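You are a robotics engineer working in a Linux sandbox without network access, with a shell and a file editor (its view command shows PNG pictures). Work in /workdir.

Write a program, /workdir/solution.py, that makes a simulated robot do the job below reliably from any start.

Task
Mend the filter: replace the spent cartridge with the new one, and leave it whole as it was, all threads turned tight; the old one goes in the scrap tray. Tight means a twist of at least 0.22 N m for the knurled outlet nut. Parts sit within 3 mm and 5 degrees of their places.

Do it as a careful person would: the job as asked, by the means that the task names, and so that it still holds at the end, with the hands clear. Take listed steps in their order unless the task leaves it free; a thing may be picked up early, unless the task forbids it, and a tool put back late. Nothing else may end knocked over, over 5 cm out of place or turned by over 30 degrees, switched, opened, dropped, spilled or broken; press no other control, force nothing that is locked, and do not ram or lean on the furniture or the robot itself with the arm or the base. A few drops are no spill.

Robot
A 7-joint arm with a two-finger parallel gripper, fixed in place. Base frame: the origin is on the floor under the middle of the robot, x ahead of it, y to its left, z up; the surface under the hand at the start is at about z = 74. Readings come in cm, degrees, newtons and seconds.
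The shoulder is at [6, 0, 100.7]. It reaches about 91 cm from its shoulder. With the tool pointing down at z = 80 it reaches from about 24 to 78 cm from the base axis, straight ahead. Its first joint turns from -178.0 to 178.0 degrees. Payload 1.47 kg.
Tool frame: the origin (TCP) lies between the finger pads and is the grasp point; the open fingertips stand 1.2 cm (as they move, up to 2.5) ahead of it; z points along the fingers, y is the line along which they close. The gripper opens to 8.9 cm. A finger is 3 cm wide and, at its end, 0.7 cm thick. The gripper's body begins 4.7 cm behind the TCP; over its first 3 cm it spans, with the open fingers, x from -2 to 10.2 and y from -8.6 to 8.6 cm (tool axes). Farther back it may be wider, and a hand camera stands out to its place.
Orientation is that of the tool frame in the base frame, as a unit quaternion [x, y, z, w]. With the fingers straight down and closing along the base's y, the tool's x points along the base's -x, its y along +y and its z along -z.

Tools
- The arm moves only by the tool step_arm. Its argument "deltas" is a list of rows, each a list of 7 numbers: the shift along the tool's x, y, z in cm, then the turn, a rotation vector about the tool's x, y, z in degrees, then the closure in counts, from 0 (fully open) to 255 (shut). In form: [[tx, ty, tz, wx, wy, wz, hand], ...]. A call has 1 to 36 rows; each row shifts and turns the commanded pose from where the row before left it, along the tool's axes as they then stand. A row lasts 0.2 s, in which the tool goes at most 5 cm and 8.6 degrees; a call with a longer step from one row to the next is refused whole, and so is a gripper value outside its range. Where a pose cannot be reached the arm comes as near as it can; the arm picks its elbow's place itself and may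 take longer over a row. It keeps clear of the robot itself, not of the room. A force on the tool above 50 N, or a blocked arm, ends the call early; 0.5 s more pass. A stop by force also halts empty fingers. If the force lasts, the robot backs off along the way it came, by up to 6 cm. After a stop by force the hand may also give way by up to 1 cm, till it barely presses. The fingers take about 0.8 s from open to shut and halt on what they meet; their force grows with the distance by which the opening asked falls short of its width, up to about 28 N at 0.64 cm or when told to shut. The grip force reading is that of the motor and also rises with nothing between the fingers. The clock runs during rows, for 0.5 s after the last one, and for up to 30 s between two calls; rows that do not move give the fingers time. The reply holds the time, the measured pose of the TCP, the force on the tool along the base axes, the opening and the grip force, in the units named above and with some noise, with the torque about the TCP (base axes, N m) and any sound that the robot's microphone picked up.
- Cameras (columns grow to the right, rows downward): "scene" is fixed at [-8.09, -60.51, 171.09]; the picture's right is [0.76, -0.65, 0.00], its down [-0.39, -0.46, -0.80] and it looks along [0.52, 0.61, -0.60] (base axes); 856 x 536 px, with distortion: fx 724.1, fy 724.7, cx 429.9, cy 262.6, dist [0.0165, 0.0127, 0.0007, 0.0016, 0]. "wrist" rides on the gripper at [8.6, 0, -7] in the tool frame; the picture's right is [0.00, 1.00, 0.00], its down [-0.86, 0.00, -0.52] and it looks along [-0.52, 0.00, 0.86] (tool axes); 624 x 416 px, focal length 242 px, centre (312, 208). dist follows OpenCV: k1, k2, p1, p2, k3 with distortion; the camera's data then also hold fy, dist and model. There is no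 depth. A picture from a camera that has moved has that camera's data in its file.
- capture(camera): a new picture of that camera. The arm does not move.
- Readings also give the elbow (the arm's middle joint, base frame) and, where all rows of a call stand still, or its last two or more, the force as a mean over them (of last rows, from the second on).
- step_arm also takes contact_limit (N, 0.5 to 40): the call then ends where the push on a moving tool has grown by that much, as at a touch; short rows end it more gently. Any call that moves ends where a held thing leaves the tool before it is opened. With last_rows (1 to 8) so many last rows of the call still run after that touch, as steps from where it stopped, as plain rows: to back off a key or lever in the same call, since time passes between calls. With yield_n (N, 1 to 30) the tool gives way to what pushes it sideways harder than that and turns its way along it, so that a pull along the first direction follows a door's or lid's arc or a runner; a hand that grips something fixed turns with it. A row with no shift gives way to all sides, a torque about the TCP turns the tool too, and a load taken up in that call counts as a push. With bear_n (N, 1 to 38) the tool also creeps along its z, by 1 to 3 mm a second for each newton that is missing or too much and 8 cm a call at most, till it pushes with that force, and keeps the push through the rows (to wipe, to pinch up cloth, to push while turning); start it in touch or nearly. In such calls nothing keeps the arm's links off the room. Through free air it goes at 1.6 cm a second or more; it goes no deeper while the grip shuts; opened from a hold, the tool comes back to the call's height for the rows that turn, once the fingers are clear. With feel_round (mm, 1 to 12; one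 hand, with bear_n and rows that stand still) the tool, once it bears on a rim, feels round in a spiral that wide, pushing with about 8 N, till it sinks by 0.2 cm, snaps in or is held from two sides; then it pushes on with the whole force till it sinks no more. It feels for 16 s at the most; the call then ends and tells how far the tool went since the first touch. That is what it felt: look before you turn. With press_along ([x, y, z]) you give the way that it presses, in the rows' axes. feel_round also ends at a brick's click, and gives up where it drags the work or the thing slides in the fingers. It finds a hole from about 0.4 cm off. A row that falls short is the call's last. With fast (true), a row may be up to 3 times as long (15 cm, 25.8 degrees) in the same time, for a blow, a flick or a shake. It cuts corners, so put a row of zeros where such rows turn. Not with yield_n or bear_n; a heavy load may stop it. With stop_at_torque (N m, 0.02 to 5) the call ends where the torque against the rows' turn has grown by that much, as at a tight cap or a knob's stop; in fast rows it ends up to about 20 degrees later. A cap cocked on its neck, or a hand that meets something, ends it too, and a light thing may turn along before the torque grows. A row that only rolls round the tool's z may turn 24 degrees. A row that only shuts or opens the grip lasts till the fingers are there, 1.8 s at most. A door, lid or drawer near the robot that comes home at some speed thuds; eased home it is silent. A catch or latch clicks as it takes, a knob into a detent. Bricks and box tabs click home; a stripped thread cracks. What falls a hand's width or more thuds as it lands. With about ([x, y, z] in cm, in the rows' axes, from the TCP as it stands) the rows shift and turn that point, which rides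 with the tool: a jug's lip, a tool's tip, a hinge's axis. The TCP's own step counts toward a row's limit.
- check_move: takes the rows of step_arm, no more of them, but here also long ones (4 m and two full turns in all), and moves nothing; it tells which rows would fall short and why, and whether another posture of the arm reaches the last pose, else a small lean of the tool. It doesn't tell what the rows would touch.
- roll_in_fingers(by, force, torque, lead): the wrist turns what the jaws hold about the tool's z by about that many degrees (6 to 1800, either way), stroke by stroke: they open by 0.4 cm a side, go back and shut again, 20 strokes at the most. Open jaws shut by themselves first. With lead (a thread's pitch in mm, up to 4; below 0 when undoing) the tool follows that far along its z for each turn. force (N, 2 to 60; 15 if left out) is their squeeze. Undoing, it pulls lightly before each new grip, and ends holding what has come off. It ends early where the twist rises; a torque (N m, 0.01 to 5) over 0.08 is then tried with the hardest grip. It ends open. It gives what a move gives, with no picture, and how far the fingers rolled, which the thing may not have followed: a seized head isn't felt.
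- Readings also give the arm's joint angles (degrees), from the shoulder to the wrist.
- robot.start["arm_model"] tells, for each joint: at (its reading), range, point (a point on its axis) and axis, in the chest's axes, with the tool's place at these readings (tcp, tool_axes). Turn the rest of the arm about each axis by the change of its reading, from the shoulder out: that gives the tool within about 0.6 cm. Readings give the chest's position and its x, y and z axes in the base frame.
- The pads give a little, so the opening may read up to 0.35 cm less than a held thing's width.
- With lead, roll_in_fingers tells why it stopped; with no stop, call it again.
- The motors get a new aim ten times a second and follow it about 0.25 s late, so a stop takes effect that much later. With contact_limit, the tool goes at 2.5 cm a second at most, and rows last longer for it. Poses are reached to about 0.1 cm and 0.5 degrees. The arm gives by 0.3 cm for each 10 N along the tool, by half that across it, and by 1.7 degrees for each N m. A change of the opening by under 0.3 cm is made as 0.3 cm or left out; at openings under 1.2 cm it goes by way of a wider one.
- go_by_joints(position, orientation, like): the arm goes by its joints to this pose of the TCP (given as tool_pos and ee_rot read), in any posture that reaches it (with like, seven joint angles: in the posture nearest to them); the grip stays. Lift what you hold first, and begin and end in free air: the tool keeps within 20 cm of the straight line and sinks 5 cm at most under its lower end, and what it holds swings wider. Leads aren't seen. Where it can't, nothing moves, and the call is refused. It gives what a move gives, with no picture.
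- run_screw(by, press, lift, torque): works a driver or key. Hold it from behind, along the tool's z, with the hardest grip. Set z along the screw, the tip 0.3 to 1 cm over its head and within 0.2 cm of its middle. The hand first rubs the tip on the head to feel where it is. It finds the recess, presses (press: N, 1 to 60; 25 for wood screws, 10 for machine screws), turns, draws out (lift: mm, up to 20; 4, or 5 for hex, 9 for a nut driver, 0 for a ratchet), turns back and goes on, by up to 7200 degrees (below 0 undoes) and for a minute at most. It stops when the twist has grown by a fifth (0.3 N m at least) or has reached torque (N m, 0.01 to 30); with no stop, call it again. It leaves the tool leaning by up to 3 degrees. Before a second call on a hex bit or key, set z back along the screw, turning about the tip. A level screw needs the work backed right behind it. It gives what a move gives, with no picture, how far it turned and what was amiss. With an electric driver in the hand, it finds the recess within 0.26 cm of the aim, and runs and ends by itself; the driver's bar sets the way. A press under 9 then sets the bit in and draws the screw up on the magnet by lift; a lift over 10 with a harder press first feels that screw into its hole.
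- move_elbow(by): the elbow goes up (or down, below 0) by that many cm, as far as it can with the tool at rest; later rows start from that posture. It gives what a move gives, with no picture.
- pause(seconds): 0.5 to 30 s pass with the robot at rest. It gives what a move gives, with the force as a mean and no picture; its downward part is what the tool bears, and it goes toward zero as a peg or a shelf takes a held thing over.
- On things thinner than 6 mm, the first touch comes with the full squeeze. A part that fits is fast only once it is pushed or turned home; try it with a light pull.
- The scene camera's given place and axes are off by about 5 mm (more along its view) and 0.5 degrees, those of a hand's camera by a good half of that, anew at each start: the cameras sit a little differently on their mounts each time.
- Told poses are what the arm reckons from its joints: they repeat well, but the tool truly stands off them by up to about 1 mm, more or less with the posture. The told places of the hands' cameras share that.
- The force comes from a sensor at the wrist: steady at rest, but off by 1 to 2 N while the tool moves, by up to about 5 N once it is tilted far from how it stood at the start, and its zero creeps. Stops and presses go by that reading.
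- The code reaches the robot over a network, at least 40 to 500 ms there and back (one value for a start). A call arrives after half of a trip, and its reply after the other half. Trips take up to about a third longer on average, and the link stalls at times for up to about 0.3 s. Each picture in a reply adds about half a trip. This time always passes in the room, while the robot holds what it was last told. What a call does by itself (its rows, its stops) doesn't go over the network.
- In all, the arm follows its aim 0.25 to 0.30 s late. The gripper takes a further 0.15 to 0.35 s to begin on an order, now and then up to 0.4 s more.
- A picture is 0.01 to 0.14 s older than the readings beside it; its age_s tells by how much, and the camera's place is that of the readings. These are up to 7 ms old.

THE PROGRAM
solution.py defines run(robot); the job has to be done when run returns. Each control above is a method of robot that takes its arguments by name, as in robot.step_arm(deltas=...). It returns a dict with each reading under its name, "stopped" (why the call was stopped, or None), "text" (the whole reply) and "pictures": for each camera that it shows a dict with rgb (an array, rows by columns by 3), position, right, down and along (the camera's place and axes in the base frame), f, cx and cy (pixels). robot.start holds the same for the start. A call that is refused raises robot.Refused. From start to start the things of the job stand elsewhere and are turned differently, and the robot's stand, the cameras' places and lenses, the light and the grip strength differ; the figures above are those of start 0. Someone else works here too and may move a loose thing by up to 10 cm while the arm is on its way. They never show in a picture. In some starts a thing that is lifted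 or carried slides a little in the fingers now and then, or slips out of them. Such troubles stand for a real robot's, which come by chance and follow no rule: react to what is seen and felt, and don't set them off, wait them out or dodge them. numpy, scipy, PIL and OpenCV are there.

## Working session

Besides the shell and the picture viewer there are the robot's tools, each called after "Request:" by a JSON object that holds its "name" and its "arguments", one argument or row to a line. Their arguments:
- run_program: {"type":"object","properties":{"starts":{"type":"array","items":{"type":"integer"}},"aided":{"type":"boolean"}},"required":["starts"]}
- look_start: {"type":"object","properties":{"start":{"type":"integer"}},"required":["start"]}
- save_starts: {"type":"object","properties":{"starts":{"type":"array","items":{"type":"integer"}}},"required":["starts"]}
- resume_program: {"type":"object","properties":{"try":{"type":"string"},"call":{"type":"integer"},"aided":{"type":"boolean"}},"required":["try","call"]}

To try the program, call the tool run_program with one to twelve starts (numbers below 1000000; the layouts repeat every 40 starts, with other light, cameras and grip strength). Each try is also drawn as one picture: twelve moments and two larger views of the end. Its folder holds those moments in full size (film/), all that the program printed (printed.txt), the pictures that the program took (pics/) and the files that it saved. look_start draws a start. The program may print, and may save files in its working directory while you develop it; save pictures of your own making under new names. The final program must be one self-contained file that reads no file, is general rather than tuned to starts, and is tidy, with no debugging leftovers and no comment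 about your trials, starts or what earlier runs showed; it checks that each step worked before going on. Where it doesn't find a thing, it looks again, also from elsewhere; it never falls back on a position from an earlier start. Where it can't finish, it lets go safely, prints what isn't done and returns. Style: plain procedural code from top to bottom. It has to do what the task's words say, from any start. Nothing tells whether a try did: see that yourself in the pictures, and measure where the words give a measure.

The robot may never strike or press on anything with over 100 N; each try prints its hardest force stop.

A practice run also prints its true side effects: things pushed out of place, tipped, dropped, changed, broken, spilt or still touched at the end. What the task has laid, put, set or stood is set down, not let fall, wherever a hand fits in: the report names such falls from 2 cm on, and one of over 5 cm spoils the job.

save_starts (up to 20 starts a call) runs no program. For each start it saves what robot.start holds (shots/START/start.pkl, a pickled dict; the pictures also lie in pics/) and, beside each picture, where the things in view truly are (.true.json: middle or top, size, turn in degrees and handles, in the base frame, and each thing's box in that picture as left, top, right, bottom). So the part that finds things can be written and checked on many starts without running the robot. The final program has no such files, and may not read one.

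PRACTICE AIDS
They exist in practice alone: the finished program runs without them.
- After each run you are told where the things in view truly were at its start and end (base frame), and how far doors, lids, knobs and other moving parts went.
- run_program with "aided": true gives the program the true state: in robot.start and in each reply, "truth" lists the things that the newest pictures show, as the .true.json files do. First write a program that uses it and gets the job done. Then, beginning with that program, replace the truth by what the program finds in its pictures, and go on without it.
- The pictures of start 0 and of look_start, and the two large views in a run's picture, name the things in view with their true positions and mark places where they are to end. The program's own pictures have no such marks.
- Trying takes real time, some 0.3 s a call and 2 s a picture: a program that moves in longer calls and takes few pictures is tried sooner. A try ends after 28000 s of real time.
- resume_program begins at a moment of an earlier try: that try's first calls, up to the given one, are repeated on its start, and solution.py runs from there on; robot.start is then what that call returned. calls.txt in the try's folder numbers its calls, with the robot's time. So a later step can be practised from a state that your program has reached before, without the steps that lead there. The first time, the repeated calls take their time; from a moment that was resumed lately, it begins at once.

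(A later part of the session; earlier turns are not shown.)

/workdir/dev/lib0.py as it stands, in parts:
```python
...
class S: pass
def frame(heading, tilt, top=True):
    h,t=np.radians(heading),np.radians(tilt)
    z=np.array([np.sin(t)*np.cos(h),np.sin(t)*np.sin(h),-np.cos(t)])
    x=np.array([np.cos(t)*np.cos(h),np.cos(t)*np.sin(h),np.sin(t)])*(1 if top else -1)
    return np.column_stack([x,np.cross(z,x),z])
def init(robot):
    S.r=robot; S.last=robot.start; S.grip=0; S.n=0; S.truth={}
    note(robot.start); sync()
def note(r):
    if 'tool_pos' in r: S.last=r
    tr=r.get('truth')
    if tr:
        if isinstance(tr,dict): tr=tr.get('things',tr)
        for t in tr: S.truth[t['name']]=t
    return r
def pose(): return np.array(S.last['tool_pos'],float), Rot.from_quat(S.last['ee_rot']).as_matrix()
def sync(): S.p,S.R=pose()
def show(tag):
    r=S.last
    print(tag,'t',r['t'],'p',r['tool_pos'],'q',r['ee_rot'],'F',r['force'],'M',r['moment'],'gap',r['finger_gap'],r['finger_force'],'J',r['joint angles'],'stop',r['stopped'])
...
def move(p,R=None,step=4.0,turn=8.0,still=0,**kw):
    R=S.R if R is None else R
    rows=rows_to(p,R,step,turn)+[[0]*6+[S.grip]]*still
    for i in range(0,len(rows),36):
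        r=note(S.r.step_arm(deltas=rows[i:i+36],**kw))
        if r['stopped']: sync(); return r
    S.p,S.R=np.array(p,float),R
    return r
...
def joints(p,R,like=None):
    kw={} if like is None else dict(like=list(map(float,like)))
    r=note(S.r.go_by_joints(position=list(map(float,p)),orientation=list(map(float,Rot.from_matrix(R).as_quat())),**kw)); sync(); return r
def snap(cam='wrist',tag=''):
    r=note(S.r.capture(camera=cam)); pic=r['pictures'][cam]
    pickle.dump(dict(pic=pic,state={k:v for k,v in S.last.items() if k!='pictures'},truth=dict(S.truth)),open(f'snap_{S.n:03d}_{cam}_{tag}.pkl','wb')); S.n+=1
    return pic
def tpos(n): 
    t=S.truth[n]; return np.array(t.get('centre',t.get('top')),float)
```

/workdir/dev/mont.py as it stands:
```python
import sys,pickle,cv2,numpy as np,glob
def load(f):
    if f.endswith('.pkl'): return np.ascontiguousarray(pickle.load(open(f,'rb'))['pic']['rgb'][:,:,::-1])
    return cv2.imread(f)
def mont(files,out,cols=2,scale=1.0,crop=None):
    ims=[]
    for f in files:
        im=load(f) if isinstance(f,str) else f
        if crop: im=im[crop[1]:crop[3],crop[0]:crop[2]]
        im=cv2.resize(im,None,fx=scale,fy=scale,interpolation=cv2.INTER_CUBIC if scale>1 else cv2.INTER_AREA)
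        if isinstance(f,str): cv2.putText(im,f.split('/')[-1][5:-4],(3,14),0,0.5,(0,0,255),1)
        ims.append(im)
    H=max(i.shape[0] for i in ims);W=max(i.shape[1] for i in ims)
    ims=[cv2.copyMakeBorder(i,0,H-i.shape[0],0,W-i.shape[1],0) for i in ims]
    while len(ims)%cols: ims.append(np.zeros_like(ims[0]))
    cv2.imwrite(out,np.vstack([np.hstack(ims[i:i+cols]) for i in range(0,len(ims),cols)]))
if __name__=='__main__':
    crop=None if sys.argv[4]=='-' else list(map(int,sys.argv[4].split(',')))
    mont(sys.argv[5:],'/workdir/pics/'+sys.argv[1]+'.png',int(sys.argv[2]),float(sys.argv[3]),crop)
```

View /workdir/pics/a.png

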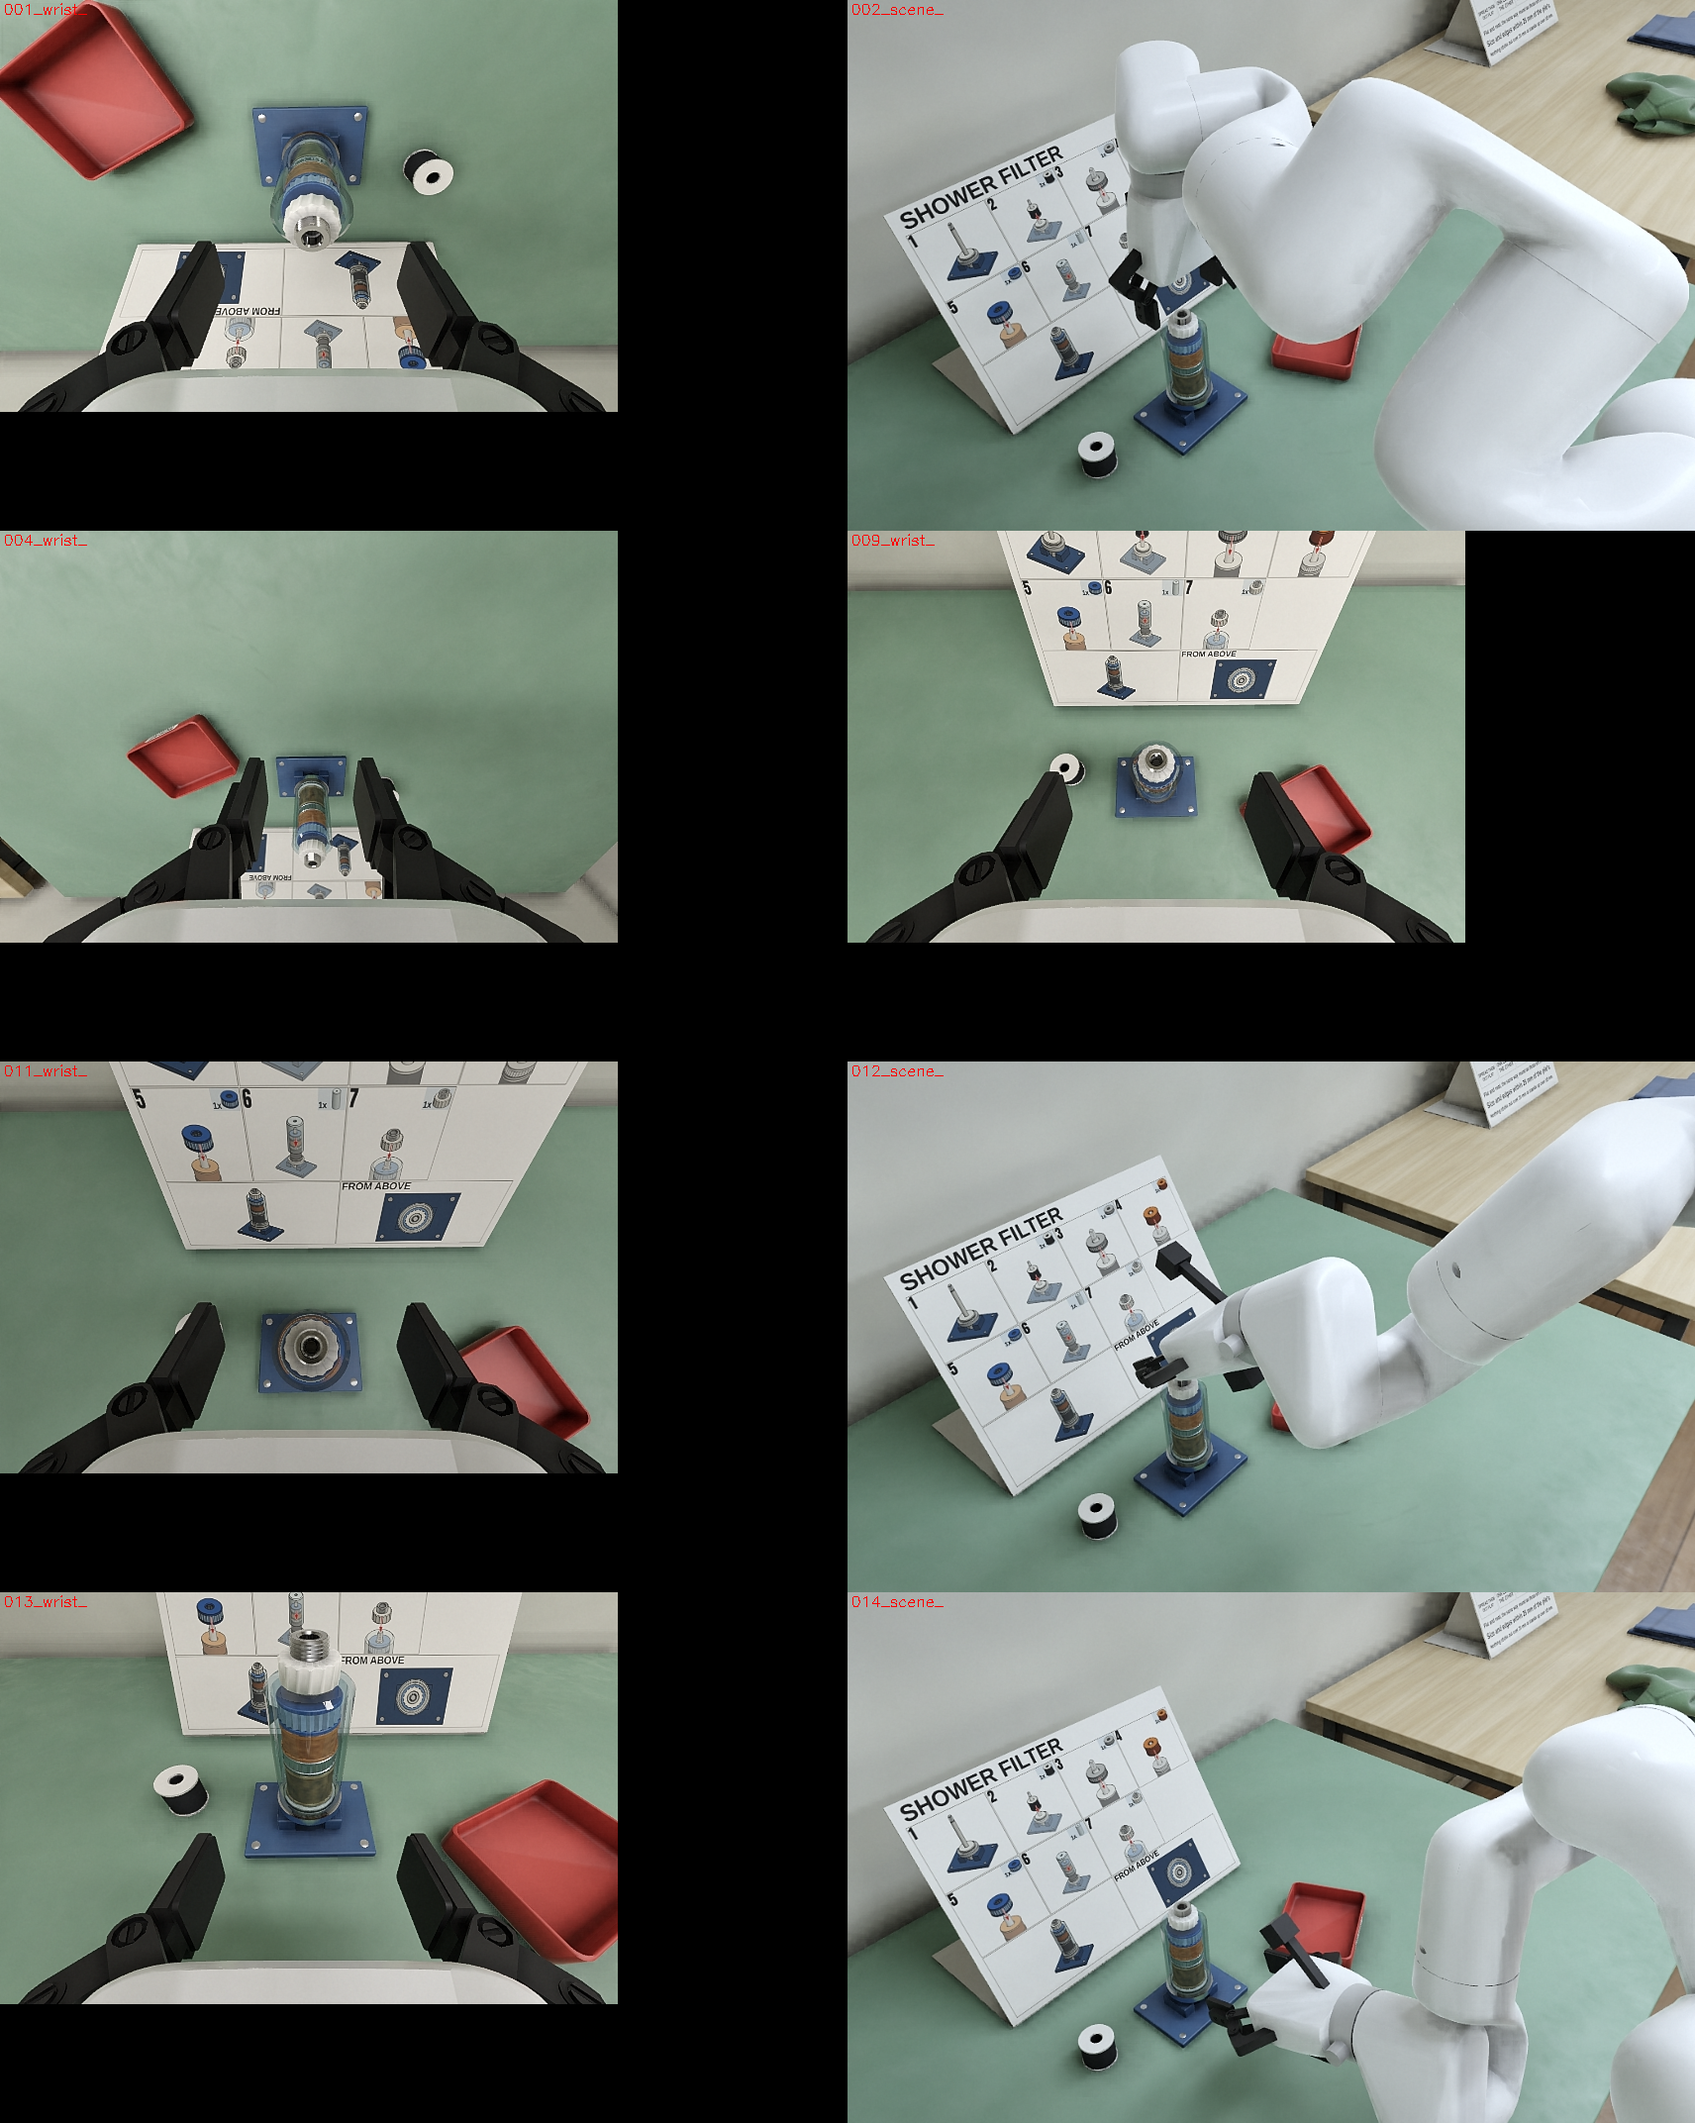

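```bash
cd /workdir/dev; cat >> lib0.py <<'E'
def settle(p,R=None,tol=0.025,n=4):
    R=S.R if R is None else R
    for i in range(n):
        q,Q=pose(); e=np.asarray(p)-q; E=Rot.from_matrix(R@Q.T)
        if np.linalg.norm(e)<tol and np.degrees(E.magnitude())<0.25: break
        move(S.p+e,E.as_matrix()@S.R); print('   settle',e,np.asarray(p)-pose()[0])
def tipz(gap):
    s=3.5465-(8.88-gap)/2
    return 1.2+np.sqrt(5.5**2-s*s)-4.2039
def counts(gap): return int(np.clip(round(np.interp(gap,[0,1.18,2.59,4.66,6.81,8.88],[255,220,180,120,60,0])),0,255))
def tr(n):
    t=S.truth[n]; return (n,t.get('centre'),t.get('yaw'),t.get('tilt'))
def head(r): return r['text'].split('joint angles')[0].replace('\n',' | ')+' ... '+r['text'].split('chest axes')[-1].partition('\n')[2]
E
cat > e2.py <<'E'
def run(robot):
    init(robot)
    F=tpos('filter housing'); h=np.degrees(np.arctan2(F[1],F[0]-6))
    joints([F[0]-10,F[1],102],frame(h+90,0,False),like=[0,0,0,100,0,100,0]); show('j')
    S.grip=counts(5.5)
    move([F[0],F[1],94]); settle([F[0],F[1],94]); snap()
    move([F[0],F[1],90.8],contact_limit=8); settle([F[0],F[1],90.8]); show('at'); snap()
    for i in range(8):
        r=note(robot.roll_in_fingers(by=-240,force=25,torque=0.8,lead=-1.5)); print([k for k in r.keys()][12:],head(r)); snap(); print(tr('knurled outlet nut'))
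        if r['finger_force']>5: break
    sync(); S.grip=255
    move(S.p+[0,0,4],step=1); show('lift'); snap(); snap('scene'); print(tr('knurled outlet nut'))
E
cat lib0.py e2.py > ../solution.py
```

```text
(no output)
```

Request:
{"name": "run_program", "arguments": {
  "starts": [7],
  "aided": true
}}

```text
start 7: the program ran to its end; ended at 237 s after 32 calls; force stops 0; side effects: none; picture: runs/005_start7/film.png
truly, at the start (base frame, cm): new cartridge middle [68.3, 12.1, 75.8], turned -18.0 degrees; mesh ring middle [66.0, -1.0, 82.8], turned -90.0 degrees; mineral ring middle [66.0, -1.0, 84.6], turned -90.0 degrees; pleated ring middle [66.0, -1.0, 86.5], turned -90.0 degrees; filter housing middle [66.0, -1.0, 83.0], turned -90.0 degrees; knurled outlet nut middle [66.0, -1.0, 89.3], turned -90.0 degrees; spent cartridge middle [66.0, -1.0, 80.4], turned -90.0 degrees; scrap tray top [60.7, -21.5, 74.4], turned -65.0 degrees; scrap tray middle [60.7, -21.5, 75.5], turned -65.0 degrees
truly, at the end (base frame, cm): new cartridge middle [68.3, 12.1, 75.8], turned -18.0 degrees; mesh ring middle [66.0, -1.0, 82.8], turned -90.0 degrees; mineral ring middle [66.0, -1.0, 84.6], turned -90.0 degrees; pleated ring middle [66.0, -1.0, 86.5], turned -90.0 degrees; filter housing middle [66.0, -1.0, 83.0], turned -90.0 degrees; knurled outlet nut middle [66.0, -1.0, 90.0], turned 28.0 degrees; spent cartridge middle [66.0, -1.0, 80.4], turned -90.0 degrees; scrap tray top [60.7, -21.5, 74.4], turned -65.0 degrees; shower filter leaflet middle [89.3, -4.8, 87.3], turned -90.0 degrees; scrap tray middle [60.7, -21.5, 75.5], turned -65.0 degrees
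h', 'pictures'] t: 91.6 | tool_pos: [66.01, -1.02, 91.22] | ee_rot: [0.709, 0.705, -0.001, -0.003] | force: [-0.2, 0.2, 0.4] | mean force: [-0.28, 0.13, 0.34] | moment: [-0.03, -0.03, -0.01] | finger_gap: 5.14 | finger_force: 0.0 |  ... fingers rolled: -240.0
strokes: 3
('knurled outlet nut', [66.0, -1.0, 89.5], -90.0, 0)
['chest position', 'chest axes', 'fingers rolled', 'strokes', 'truth', 'pictures'] t: 114.0 | tool_pos: [66.03, -0.99, 91.29] | ee_rot: [0.261, 0.965, -0.003, -0.003] | force: [-0.3, 0.2, 0.1] | mean force: [-0.18, 0.15, 0.17] | moment: [-0.03, -0.04, -0.01] | finger_gap: 5.14 | finger_force: 0.0 |  ... fingers rolled: -240.0
strokes: 2
('knurled outlet nut', [66.0, -1.0, 89.6], 149.0, 0)
['chest position', 'chest axes', 'fingers rolled', 'strokes', 'truth', 'pictures'] t: 149.6 | tool_pos: [66.07, -0.95, 91.43] | ee_rot: [0.967, 0.256, -0.006, 0.005] | force: [0.0, 0.0, 0.3] | mean force: [-0.12, 0.03, 0.31] | moment: [0.0, 0.01, -0.01] | finger_gap: 5.14 | finger_force: 0.0 |  ... fingers rolled: -240.0
strokes: 3
('knurled outlet nut', [66.0, -1.0, 89.7], 29.0, 0)
['chest position', 'chest axes', 'fingers rolled', 'strokes', 'truth', 'pictures'] t: 175.9 | tool_pos: [65.99, -0.88, 91.54] | ee_rot: [0.709, 0.705, -0.003, 0.007] | force: [-0.2, -0.1, 0.3] | mean force: [-0.25, 0.05, 0.27] | moment: [0.03, -0.03, -0.01] | finger_gap: 5.14 | finger_force: 0.0 |  ... fingers rolled: -240.0
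strokes: 3
('knurled outlet nut', [66.0, -1.0, 89.8], -91.0, 0)
['chest position', 'chest axes', 'fingers rolled', 'strokes', 'truth', 'pictures'] t: 198.3 | tool_pos: [65.97, -0.99, 91.64] | ee_rot: [0.264, 0.965, 0.001, 0.006] | force: [0.0, 0.2, 0.3] | mean force: [-0.22, -0.07, 0.19] | moment: [-0.03, -0.01, -0.01] | finger_gap: 5.14 | finger_force: 0.1 |  ... fingers rolled: -240.0
strokes: 2
('knurled outlet nut', [66.0, -1.0, 89.9], 149.0, 0)
['chest position', 'chest axes', 'fingers rolled', 'strokes', 'truth', 'pictures'] t: 233.5 | tool_pos: [65.96, -0.99, 91.74] | ee_rot: [0.967, 0.254, 0.007, 0.002] | force: [0.1, 0.3, 0.1] | mean force: [0.0, 0.21, 0.14] | moment: [-0.04, 0.01, -0.01] | finger_gap: 5.14 | finger_force: 0.1 |  ... fingers rolled: -240.0
strokes: 3
('knurled outlet nut', [66.0, -1.0, 90.0], 28.0, 0)
lift t 235.9 p [65.95, -1.01, 95.78] q [0.967, 0.254, 0.008, 0.002] F [-0.1, 0.3, -0.1] M [-0.04, -0.01, -0.02] gap 0.0 20.8 J [-3.1, 25.1, 2.7, 85.4, -1.2, 68.6, -29.6] stop None
('knurled outlet nut', [66.0, -1.0, 90.0], 28.0, 0)
```

```bash
cd /workdir/runs/005_start7; head -c 2000 printed.txt; tail -12 calls.txt; python3 /workdir/dev/mont.py a 3 2.5 212,160,412,340 snap_000* snap_001* snap_002* snap_003* snap_009* snap_010*
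```

```text
j t 3.8 p [56.05, -0.95, 101.96] q [-0.703, 0.711, 0.0, 0.0] F [0.0, 0.0, -0.1] M [0.02, -0.02, -0.01] gap 8.88 0.1 J [57.9, 9.1, -63.1, 102.9, 8.4, 73.2, 83.3] stop None
   settle [ 0.04  0.12 -0.03] [-0.04  0.01  0.03]
   settle [-0.04  0.01  0.03] [ 0.03 -0.1  -0.08]
   settle [ 0.03 -0.1  -0.08] [0.   0.01 0.04]
   settle [0.   0.01 0.04] [0.01 0.02 0.04]
   settle [ 0.04  0.12 -0.04] [ 0.05 -0.07  0.04]
   settle [ 0.05 -0.07  0.04] [-0.04  0.02 -0.09]
   settle [-0.04  0.02 -0.09] [-0.04  0.04  0.06]
   settle [-0.04  0.04  0.06] [-0.01 -0.04 -0.09]
at t 17.6 p [66.01, -0.96, 90.89] q [-0.705, 0.709, -0.003, -0.001] F [-0.2, 0.0, -0.1] M [0.0, -0.02, -0.02] gap 5.48 0.1 J [36.1, 37.4, -49.4, 88.0, 29.5, 68.1, 71.9] stop None
['chest position', 'chest axes', 'fingers rolled', 'strokes', 'truth', 'pictures'] t: 30.7 | tool_pos: [66.03, -1.02, 90.93] | ee_rot: [0.263, 0.965, 0.0, 0.001] | force: [-0.4, 0.1, 0.2] | mean force: [-0.17, 0.18, 0.11] | moment: [-0.01, -0.05, -0.01] | finger_gap: 5.14 | finger_force: 0.2 |  ... fingers rolled: -240.0
strokes: 2
('knurled outlet nut', [66.0, -1.0, 89.3], 150.0, 0)
['chest position', 'chest axes', 'fingers rolled', 'strokes', 'truth', 'pictures'] t: 65.9 | tool_pos: [65.99, -1.02, 91.04] | ee_rot: [0.967, 0.255, 0.001, -0.002] | force: [-0.2, 0.0, 0.1] | mean force: [-0.17, 0.0, 0.13] | moment: [0.0, -0.02, -0.01] | finger_gap: 5.14 | finger_force: 0.0 |  ... fingers rolled: -240.0
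strokes: 3
('knurled outlet nut', [66.0, -1.0, 89.4], 30.0, 0)
['chest position', 'chest axes', 'fingers rolled', 'strokes', 'truth', 'pictures'] t: 91.6 | tool_pos: [66.01, -1.02, 91.22] | ee_rot: [0.709, 0.705, -0.001, -0.003] | force: [-0.2, 0.2, 0.4] | mean force: [-0.28, 0.13, 0.34] | moment: [-0.03, -0.03, -0.01] | finger_gap: 5.14 | finger_force: 0.0 |  ... fingers rolled: -240.0
strokes: 3
('knurled outlet nut', [66.0, -1.0, 89.5], -90.0, 0)
['chest position', 'chest axes', 'fingers rolled', 'strokes', 'truth', 'pictures'] t: 114.0 | t21 114.4 s capture
22 149.6 s roll_in_fingers
23 150.0 s capture
24 175.9 s roll_in_fingers
25 176.3 s capture
26 198.3 s roll_in_fingers
27 198.7 s capture
28 233.5 s roll_in_fingers
29 233.9 s capture
30 235.9 s step_arm
31 236.3 s capture
32 236.8 s capture
```

View /workdir/pics/a.png

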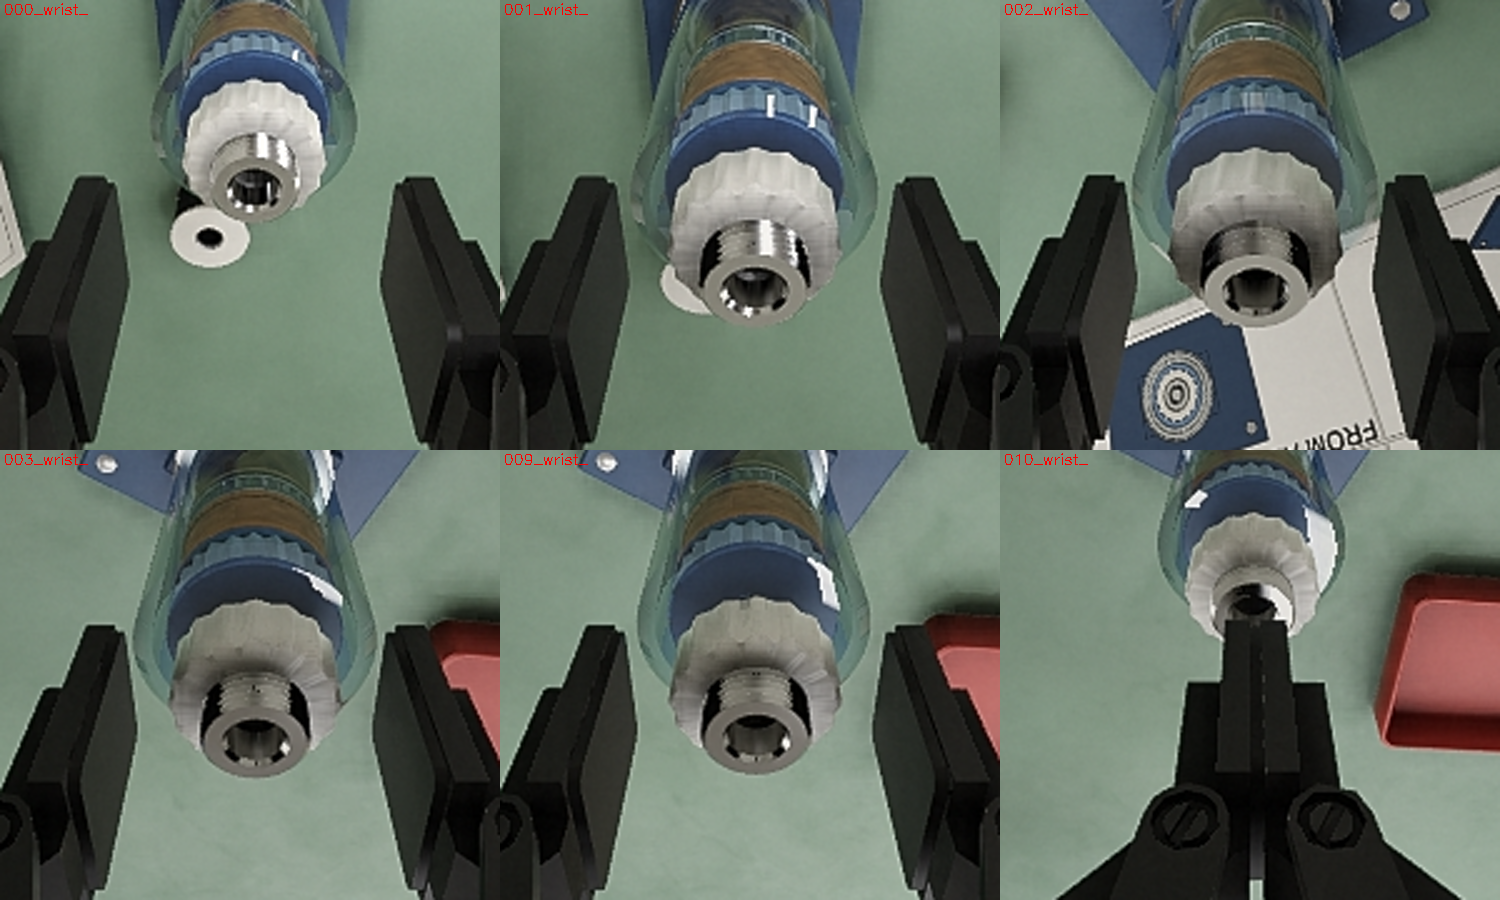

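```bash
cd /workdir/dev; cat > e3.py <<'E'
def run(robot):
    init(robot); S.grip=counts(5.14)
    for i in range(8):
        r=note(robot.roll_in_fingers(by=-360,force=25,lead=-1.5)); print(head(r)); print(tr('knurled outlet nut'))
        if r['finger_force']>5: break
    snap()
    sync(); S.grip=255
    move(S.p+[0,0,4],step=1); show('lift'); snap(); print(tr('knurled outlet nut'))
    p0=S.p.copy()
    for d in [(0,0,0)]*3+[(.02,0,0)]*6+[(-.02,0,0)]*6+[(0,.05,0)]*4+[(0,-.05,0)]*4+[(0,0,.1)]*3+[(0,0,-.1)]*3:
        move(S.p+d); print(d,S.p-p0,pose()[0]-S.p,S.last['joint angles'])
E
cat lib0.py e3.py > ../solution.py
```

```text
(no output)
```

Request:
{"name": "resume_program", "arguments": {
  "try": "runs/005_start7",
  "call": 28,
  "aided": true
}}

```text
start 7: the program ran to its end; ended at 294 s after 33 calls; force stops 0; side effects: filter nut is still touched; picture: runs/006_start7/film.png
truly, at the start (base frame, cm): new cartridge middle [68.3, 12.1, 75.8], turned -18.0 degrees; mesh ring middle [66.0, -1.0, 82.8], turned -90.0 degrees; mineral ring middle [66.0, -1.0, 84.6], turned -90.0 degrees; pleated ring middle [66.0, -1.0, 86.5], turned -90.0 degrees; filter housing middle [66.0, -1.0, 83.0], turned -90.0 degrees; knurled outlet nut middle [66.0, -1.0, 89.3], turned -90.0 degrees; spent cartridge middle [66.0, -1.0, 80.4], turned -90.0 degrees; scrap tray top [60.7, -21.5, 74.4], turned -65.0 degrees; scrap tray middle [60.7, -21.5, 75.5], turned -65.0 degrees
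truly, at the end (base frame, cm): new cartridge middle [68.3, 12.1, 75.8], turned -18.0 degrees; mesh ring middle [66.0, -1.0, 82.8], turned -90.0 degrees; mineral ring middle [66.0, -1.0, 84.6], turned -90.0 degrees; pleated ring middle [66.0, -1.0, 86.5], turned -90.0 degrees; filter housing middle [66.0, -1.0, 83.0], turned -90.0 degrees; knurled outlet nut middle [66.1, -1.0, 94.6], turned -2.0 degrees; spent cartridge middle [66.0, -1.0, 80.4], turned -90.0 degrees; scrap tray top [60.7, -21.5, 74.4], turned -65.0 degrees; shower filter leaflet middle [89.3, -4.8, 87.3], turned -90.0 degrees; scrap tray middle [60.7, -21.5, 75.5], turned -65.0 degrees
] [-22.4, 27.5, 27.9, 84.0, -13.0, 70.8, -172.4]
(0.02, 0, 0) [0.02 0.   0.  ] [-0.01 -0.04  0.04] [-22.4, 27.5, 27.9, 84.0, -13.0, 70.8, -172.4]
(0.02, 0, 0) [0.04 0.   0.  ] [-0.03 -0.04  0.04] [-22.4, 27.5, 27.9, 84.0, -13.0, 70.8, -172.4]
(0.02, 0, 0) [0.06 0.   0.  ] [0.04 0.03 0.03] [-22.3, 27.7, 27.8, 83.8, -13.1, 70.9, -172.3]
(0.02, 0, 0) [0.08 0.   0.  ] [0.01 0.02 0.03] [-22.3, 27.7, 27.8, 83.8, -13.1, 70.9, -172.3]
(0.02, 0, 0) [0.1 0.  0. ] [-0.01  0.02  0.03] [-22.3, 27.7, 27.8, 83.8, -13.1, 70.9, -172.3]
(0.02, 0, 0) [0.12 0.   0.  ] [ 0.04 -0.09  0.02] [-22.3, 27.8, 27.8, 83.6, -13.1, 71.0, -172.4]
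(-0.02, 0, 0) [0.1 0.  0. ] [ 0.05 -0.07  0.02] [-22.3, 27.8, 27.8, 83.6, -13.1, 71.0, -172.4]
(-0.02, 0, 0) [0.08 0.   0.  ] [0.01 0.03 0.02] [-22.3, 27.7, 27.8, 83.9, -13.1, 70.9, -172.3]
(-0.02, 0, 0) [0.06 0.   0.  ] [0.04 0.02 0.03] [-22.3, 27.7, 27.8, 83.8, -13.1, 70.9, -172.3]
(-0.02, 0, 0) [0.04 0.   0.  ] [0.06 0.02 0.03] [-22.3, 27.7, 27.8, 83.8, -13.1, 70.9, -172.3]
(-0.02, 0, 0) [0.02 0.   0.  ] [ 0.   -0.02 -0.01] [-22.4, 27.5, 27.8, 84.0, -13.1, 70.8, -172.3]
(-0.02, 0, 0) [0. 0. 0.] [ 0.01 -0.05  0.01] [-22.4, 27.5, 27.8, 84.1, -13.0, 70.8, -172.4]
(0, 0.05, 0) [0.   0.05 0.  ] [ 0.01 -0.1   0.01] [-22.4, 27.5, 27.8, 84.1, -13.0, 70.8, -172.4]
(0, 0.05, 0) [0.  0.1 0. ] [0.06 0.01 0.02] [-22.3, 27.5, 27.9, 84.1, -13.1, 70.8, -172.2]
(0, 0.05, 0) [0.   0.15 0.  ] [ 0.06 -0.05  0.02] [-22.3, 27.5, 27.9, 84.1, -13.1, 70.8, -172.2]
(0, 0.05, 0) [0.  0.2 0. ] [0.03 0.05 0.01] [-22.2, 27.5, 27.9, 84.1, -13.1, 70.8, -172.1]
(0, -0.05, 0) [0.   0.15 0.  ] [0.03 0.05 0.  ] [-22.2, 27.5, 27.9, 84.1, -13.1, 70.8, -172.1]
(0, -0.05, 0) [0.  0.1 0. ] [ 0.02 -0.05  0.  ] [-22.4, 27.5, 27.9, 84.1, -13.0, 70.7, -172.3]
(0, -0.05, 0) [0.   0.05 0.  ] [0.02 0.01 0.  ] [-22.3, 27.5, 27.9, 84.1, -13.0, 70.7, -172.3]
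(0, -0.05, 0) [0. 0. 0.] [0.02 0.06 0.  ] [-22.3, 27.5, 27.9, 84.1, -13.0, 70.7, -172.3]
(0, 0, 0.1) [0.  0.  0.1] [ 0.1  -0.01  0.  ] [-22.3, 27.6, 27.8, 83.8, -13.1, 71.0, -172.3]
(0, 0, 0.1) [0.  0.  0.2] [ 0.07 -0.02  0.02] [-22.3, 27.6, 27.9, 83.7, -13.0, 71.1, -172.4]
(0, 0, 0.1) [0.  0.  0.3] [ 0.06 -0.02  0.03] [-22.3, 27.5, 27.9, 83.5, -13.0, 71.3, -172.4]
(0, 0, -0.1) [0.  0.  0.2] [ 0.08 -0.01  0.01] [-22.3, 27.6, 27.9, 83.6, -13.0, 71.2, -172.4]
(0, 0, -0.1) [0.  0.  0.1] [ 0.07 -0.04  0.01] [-22.4, 27.6, 27.8, 83.8, -13.1, 71.0, -172.4]
(0, 0, -0.1) [0. 0. 0.] [ 0.08 -0.02  0.01] [-22.4, 27.6, 27.8, 83.9, -13.1, 70.8, -172.3]
```

```bash
cd /workdir/runs/006_start7; head -c 1500 printed.txt; ls; python3 /workdir/dev/mont.py a 2 3 212,160,412,340 snap_000* snap_001*
```

```text
t: 257.6 | tool_pos: [65.99, -1.0, 92.35] | ee_rot: [0.007, 1.0, 0.002, 0.008] | force: [-0.1, 0.2, -0.2] | moment: [-0.02, -0.01, -0.01] | finger_gap: 3.44 | finger_force: 27.6 |  ... fingers rolled: -330.0
strokes: 3
stopped: it has come off its thread and is still held
('knurled outlet nut', [66.0, -1.0, 90.6], -2.0, 1)
lift t 260.0 p [65.98, -1.02, 96.41] q [0.007, 1.0, 0.002, 0.007] F [0.1, -0.2, 0.1] M [0.03, 0.0, -0.02] gap 3.44 28.2 J [-22.4, 27.4, 27.9, 84.1, -13.0, 70.8, -172.4] stop None
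('knurled outlet nut', [66.0, -1.0, 94.7], -2.0, 1)
(0, 0, 0) [0. 0. 0.] [ 0.01 -0.04  0.05] [-22.4, 27.5, 27.9, 84.0, -13.0, 70.8, -172.4]
(0, 0, 0) [0. 0. 0.] [ 0.01 -0.04  0.04] [-22.4, 27.5, 27.9, 84.0, -13.0, 70.8, -172.4]
(0, 0, 0) [0. 0. 0.] [ 0.01 -0.04  0.04] [-22.4, 27.5, 27.9, 84.0, -13.0, 70.8, -172.4]
(0.02, 0, 0) [0.02 0.   0.  ] [-0.01 -0.04  0.04] [-22.4, 27.5, 27.9, 84.0, -13.0, 70.8, -172.4]
(0.02, 0, 0) [0.04 0.   0.  ] [-0.03 -0.04  0.04] [-22.4, 27.5, 27.9, 84.0, -13.0, 70.8, -172.4]
(0.02, 0, 0) [0.06 0.   0.  ] [0.04 0.03 0.03] [-22.3, 27.7, 27.8, 83.8, -13.1, 70.9, -172.3]
(0.02, 0, 0) [0.08 0.   0.  ] [0.01 0.02 0.03] [-22.3, 27.7, 27.8, 83.8, -13.1, 70.9, -172.3]
(0.02, 0, 0) [0.1 0.  0. ] [-0.01  0.02  0.03] [-22.3, 27.7, 27.8, 83.8, -13.1, 70.9, -172.3]
(0.02, 0, 0) [0.12 0.   0.  ] [ 0.04 -0.09  0.02] [-22.3, 27.8, 27.8, 83.6, -13.1, 71.0, -172.4]
(-0.02, 0, 0) [0.1 0.  0. ] [ 0.05 -0.07  0.02] [-22.3, 27.8, 27.8, 83.6, -13.1, 71.0, -172.4]
(-0.02, 0, 0calls.txt
film
film.png
pics
printed.txt
snap_000_wrist_.pkl
snap_001_wrist_.pkl
solution.py
```

View /workdir/pics/a.png

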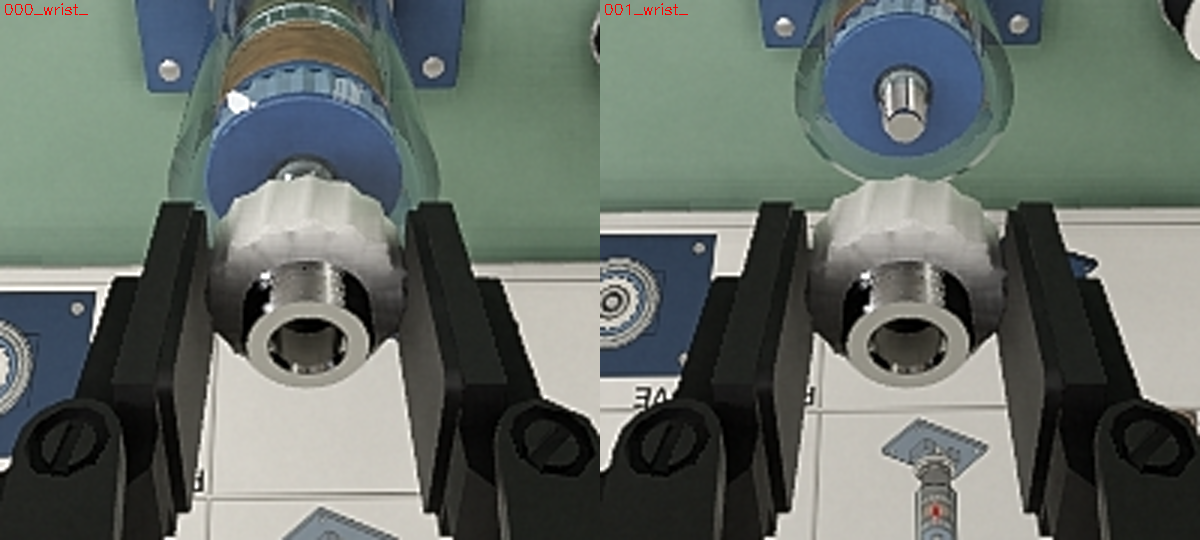

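```bash
cd /workdir/dev; cat > geo.py <<'E'
import numpy as np,cv2,pickle,json
def project(pic,P):
    d=np.asarray(P,float)-np.asarray(pic['position']); z=d@np.asarray(pic['along'])
    z=np.where(z>0.5,z,np.nan)
    x=d@np.asarray(pic['right'])/z; y=d@np.asarray(pic['down'])/z
    k1,k2,p1,p2,k3=pic.get('dist',np.zeros(5)); r2=x*x+y*y; g=1+r2*(k1+r2*(k2+r2*k3))
    x,y=x*g+2*p1*x*y+p2*(r2+2*x*x), y*g+p1*(r2+2*y*y)+2*p2*x*y
    return np.stack([pic['cx']+pic['f']*x,pic['cy']+pic.get('fy',pic['f'])*y],-1)
def truth(s):
    th={}
    for c in ('scene','wrist'):
        for t in json.load(open(f'/workdir/shots/{s}/pics/000_{c}.true.json'))['things']: th.setdefault(t['name'],t)
    return th
def start(s): return pickle.load(open(f'/workdir/shots/{s}/start.pkl','rb'))
E
python3 - <<'E'
from geo import *
ims=[]
for s in (0,4,11,20,25,30,36,38):
    th=truth(s); d=start(s); F=np.array(th['filter housing']['centre']); a=np.radians(th['filter housing']['yaw']+90)
    u=np.array([np.cos(a),np.sin(a),0]); v=np.array([-np.sin(a),np.cos(a),0])
    U,V=np.meshgrid(np.arange(50,-75,-1/3),np.arange(80,-80,-1/3),indexing='ij')
    P=np.array([F[0],F[1],74])+U[...,None]*u+V[...,None]*v
    out=0
    for c in ('wrist','scene'):
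        uv=np.nan_to_num(project(d['pictures'][c],P),nan=-1).astype(np.float32)
        im=cv2.remap(d['pictures'][c]['rgb'][:,:,::-1],uv[...,0],uv[...,1],cv2.INTER_LINEAR)
        out=im if c=='wrist' else np.where((out.astype(int)[...,1]-out[...,2]<12)[...,None]&(im.sum(2)>0)[...,None],im,out)
    out=np.ascontiguousarray(out)
    px=lambda p:(int((80-(p-F)@v)*3),int((50-(p-F)@u)*3))
    cv2.circle(out,px(np.zeros(3)),5,(0,0,255),-1)
    for r in (45,60,75): cv2.circle(out,px(np.zeros(3)),r*3,(0,0,255),1)
    for k in range(-80,80,10): cv2.line(out,((80-k)*3,0),((80-k)*3,8),(0,255,255)); cv2.line(out,(0,(50-k)*3),(8,(50-k)*3),(0,255,255))
    cv2.putText(out,str(s),(15,30),0,0.7,(0,0,255),2); ims.append(out)
cv2.imwrite('../pics/a.png',np.vstack([np.hstack(ims[i:i+4]) for i in (0,4)]))
E
```

```text
(no output)
```

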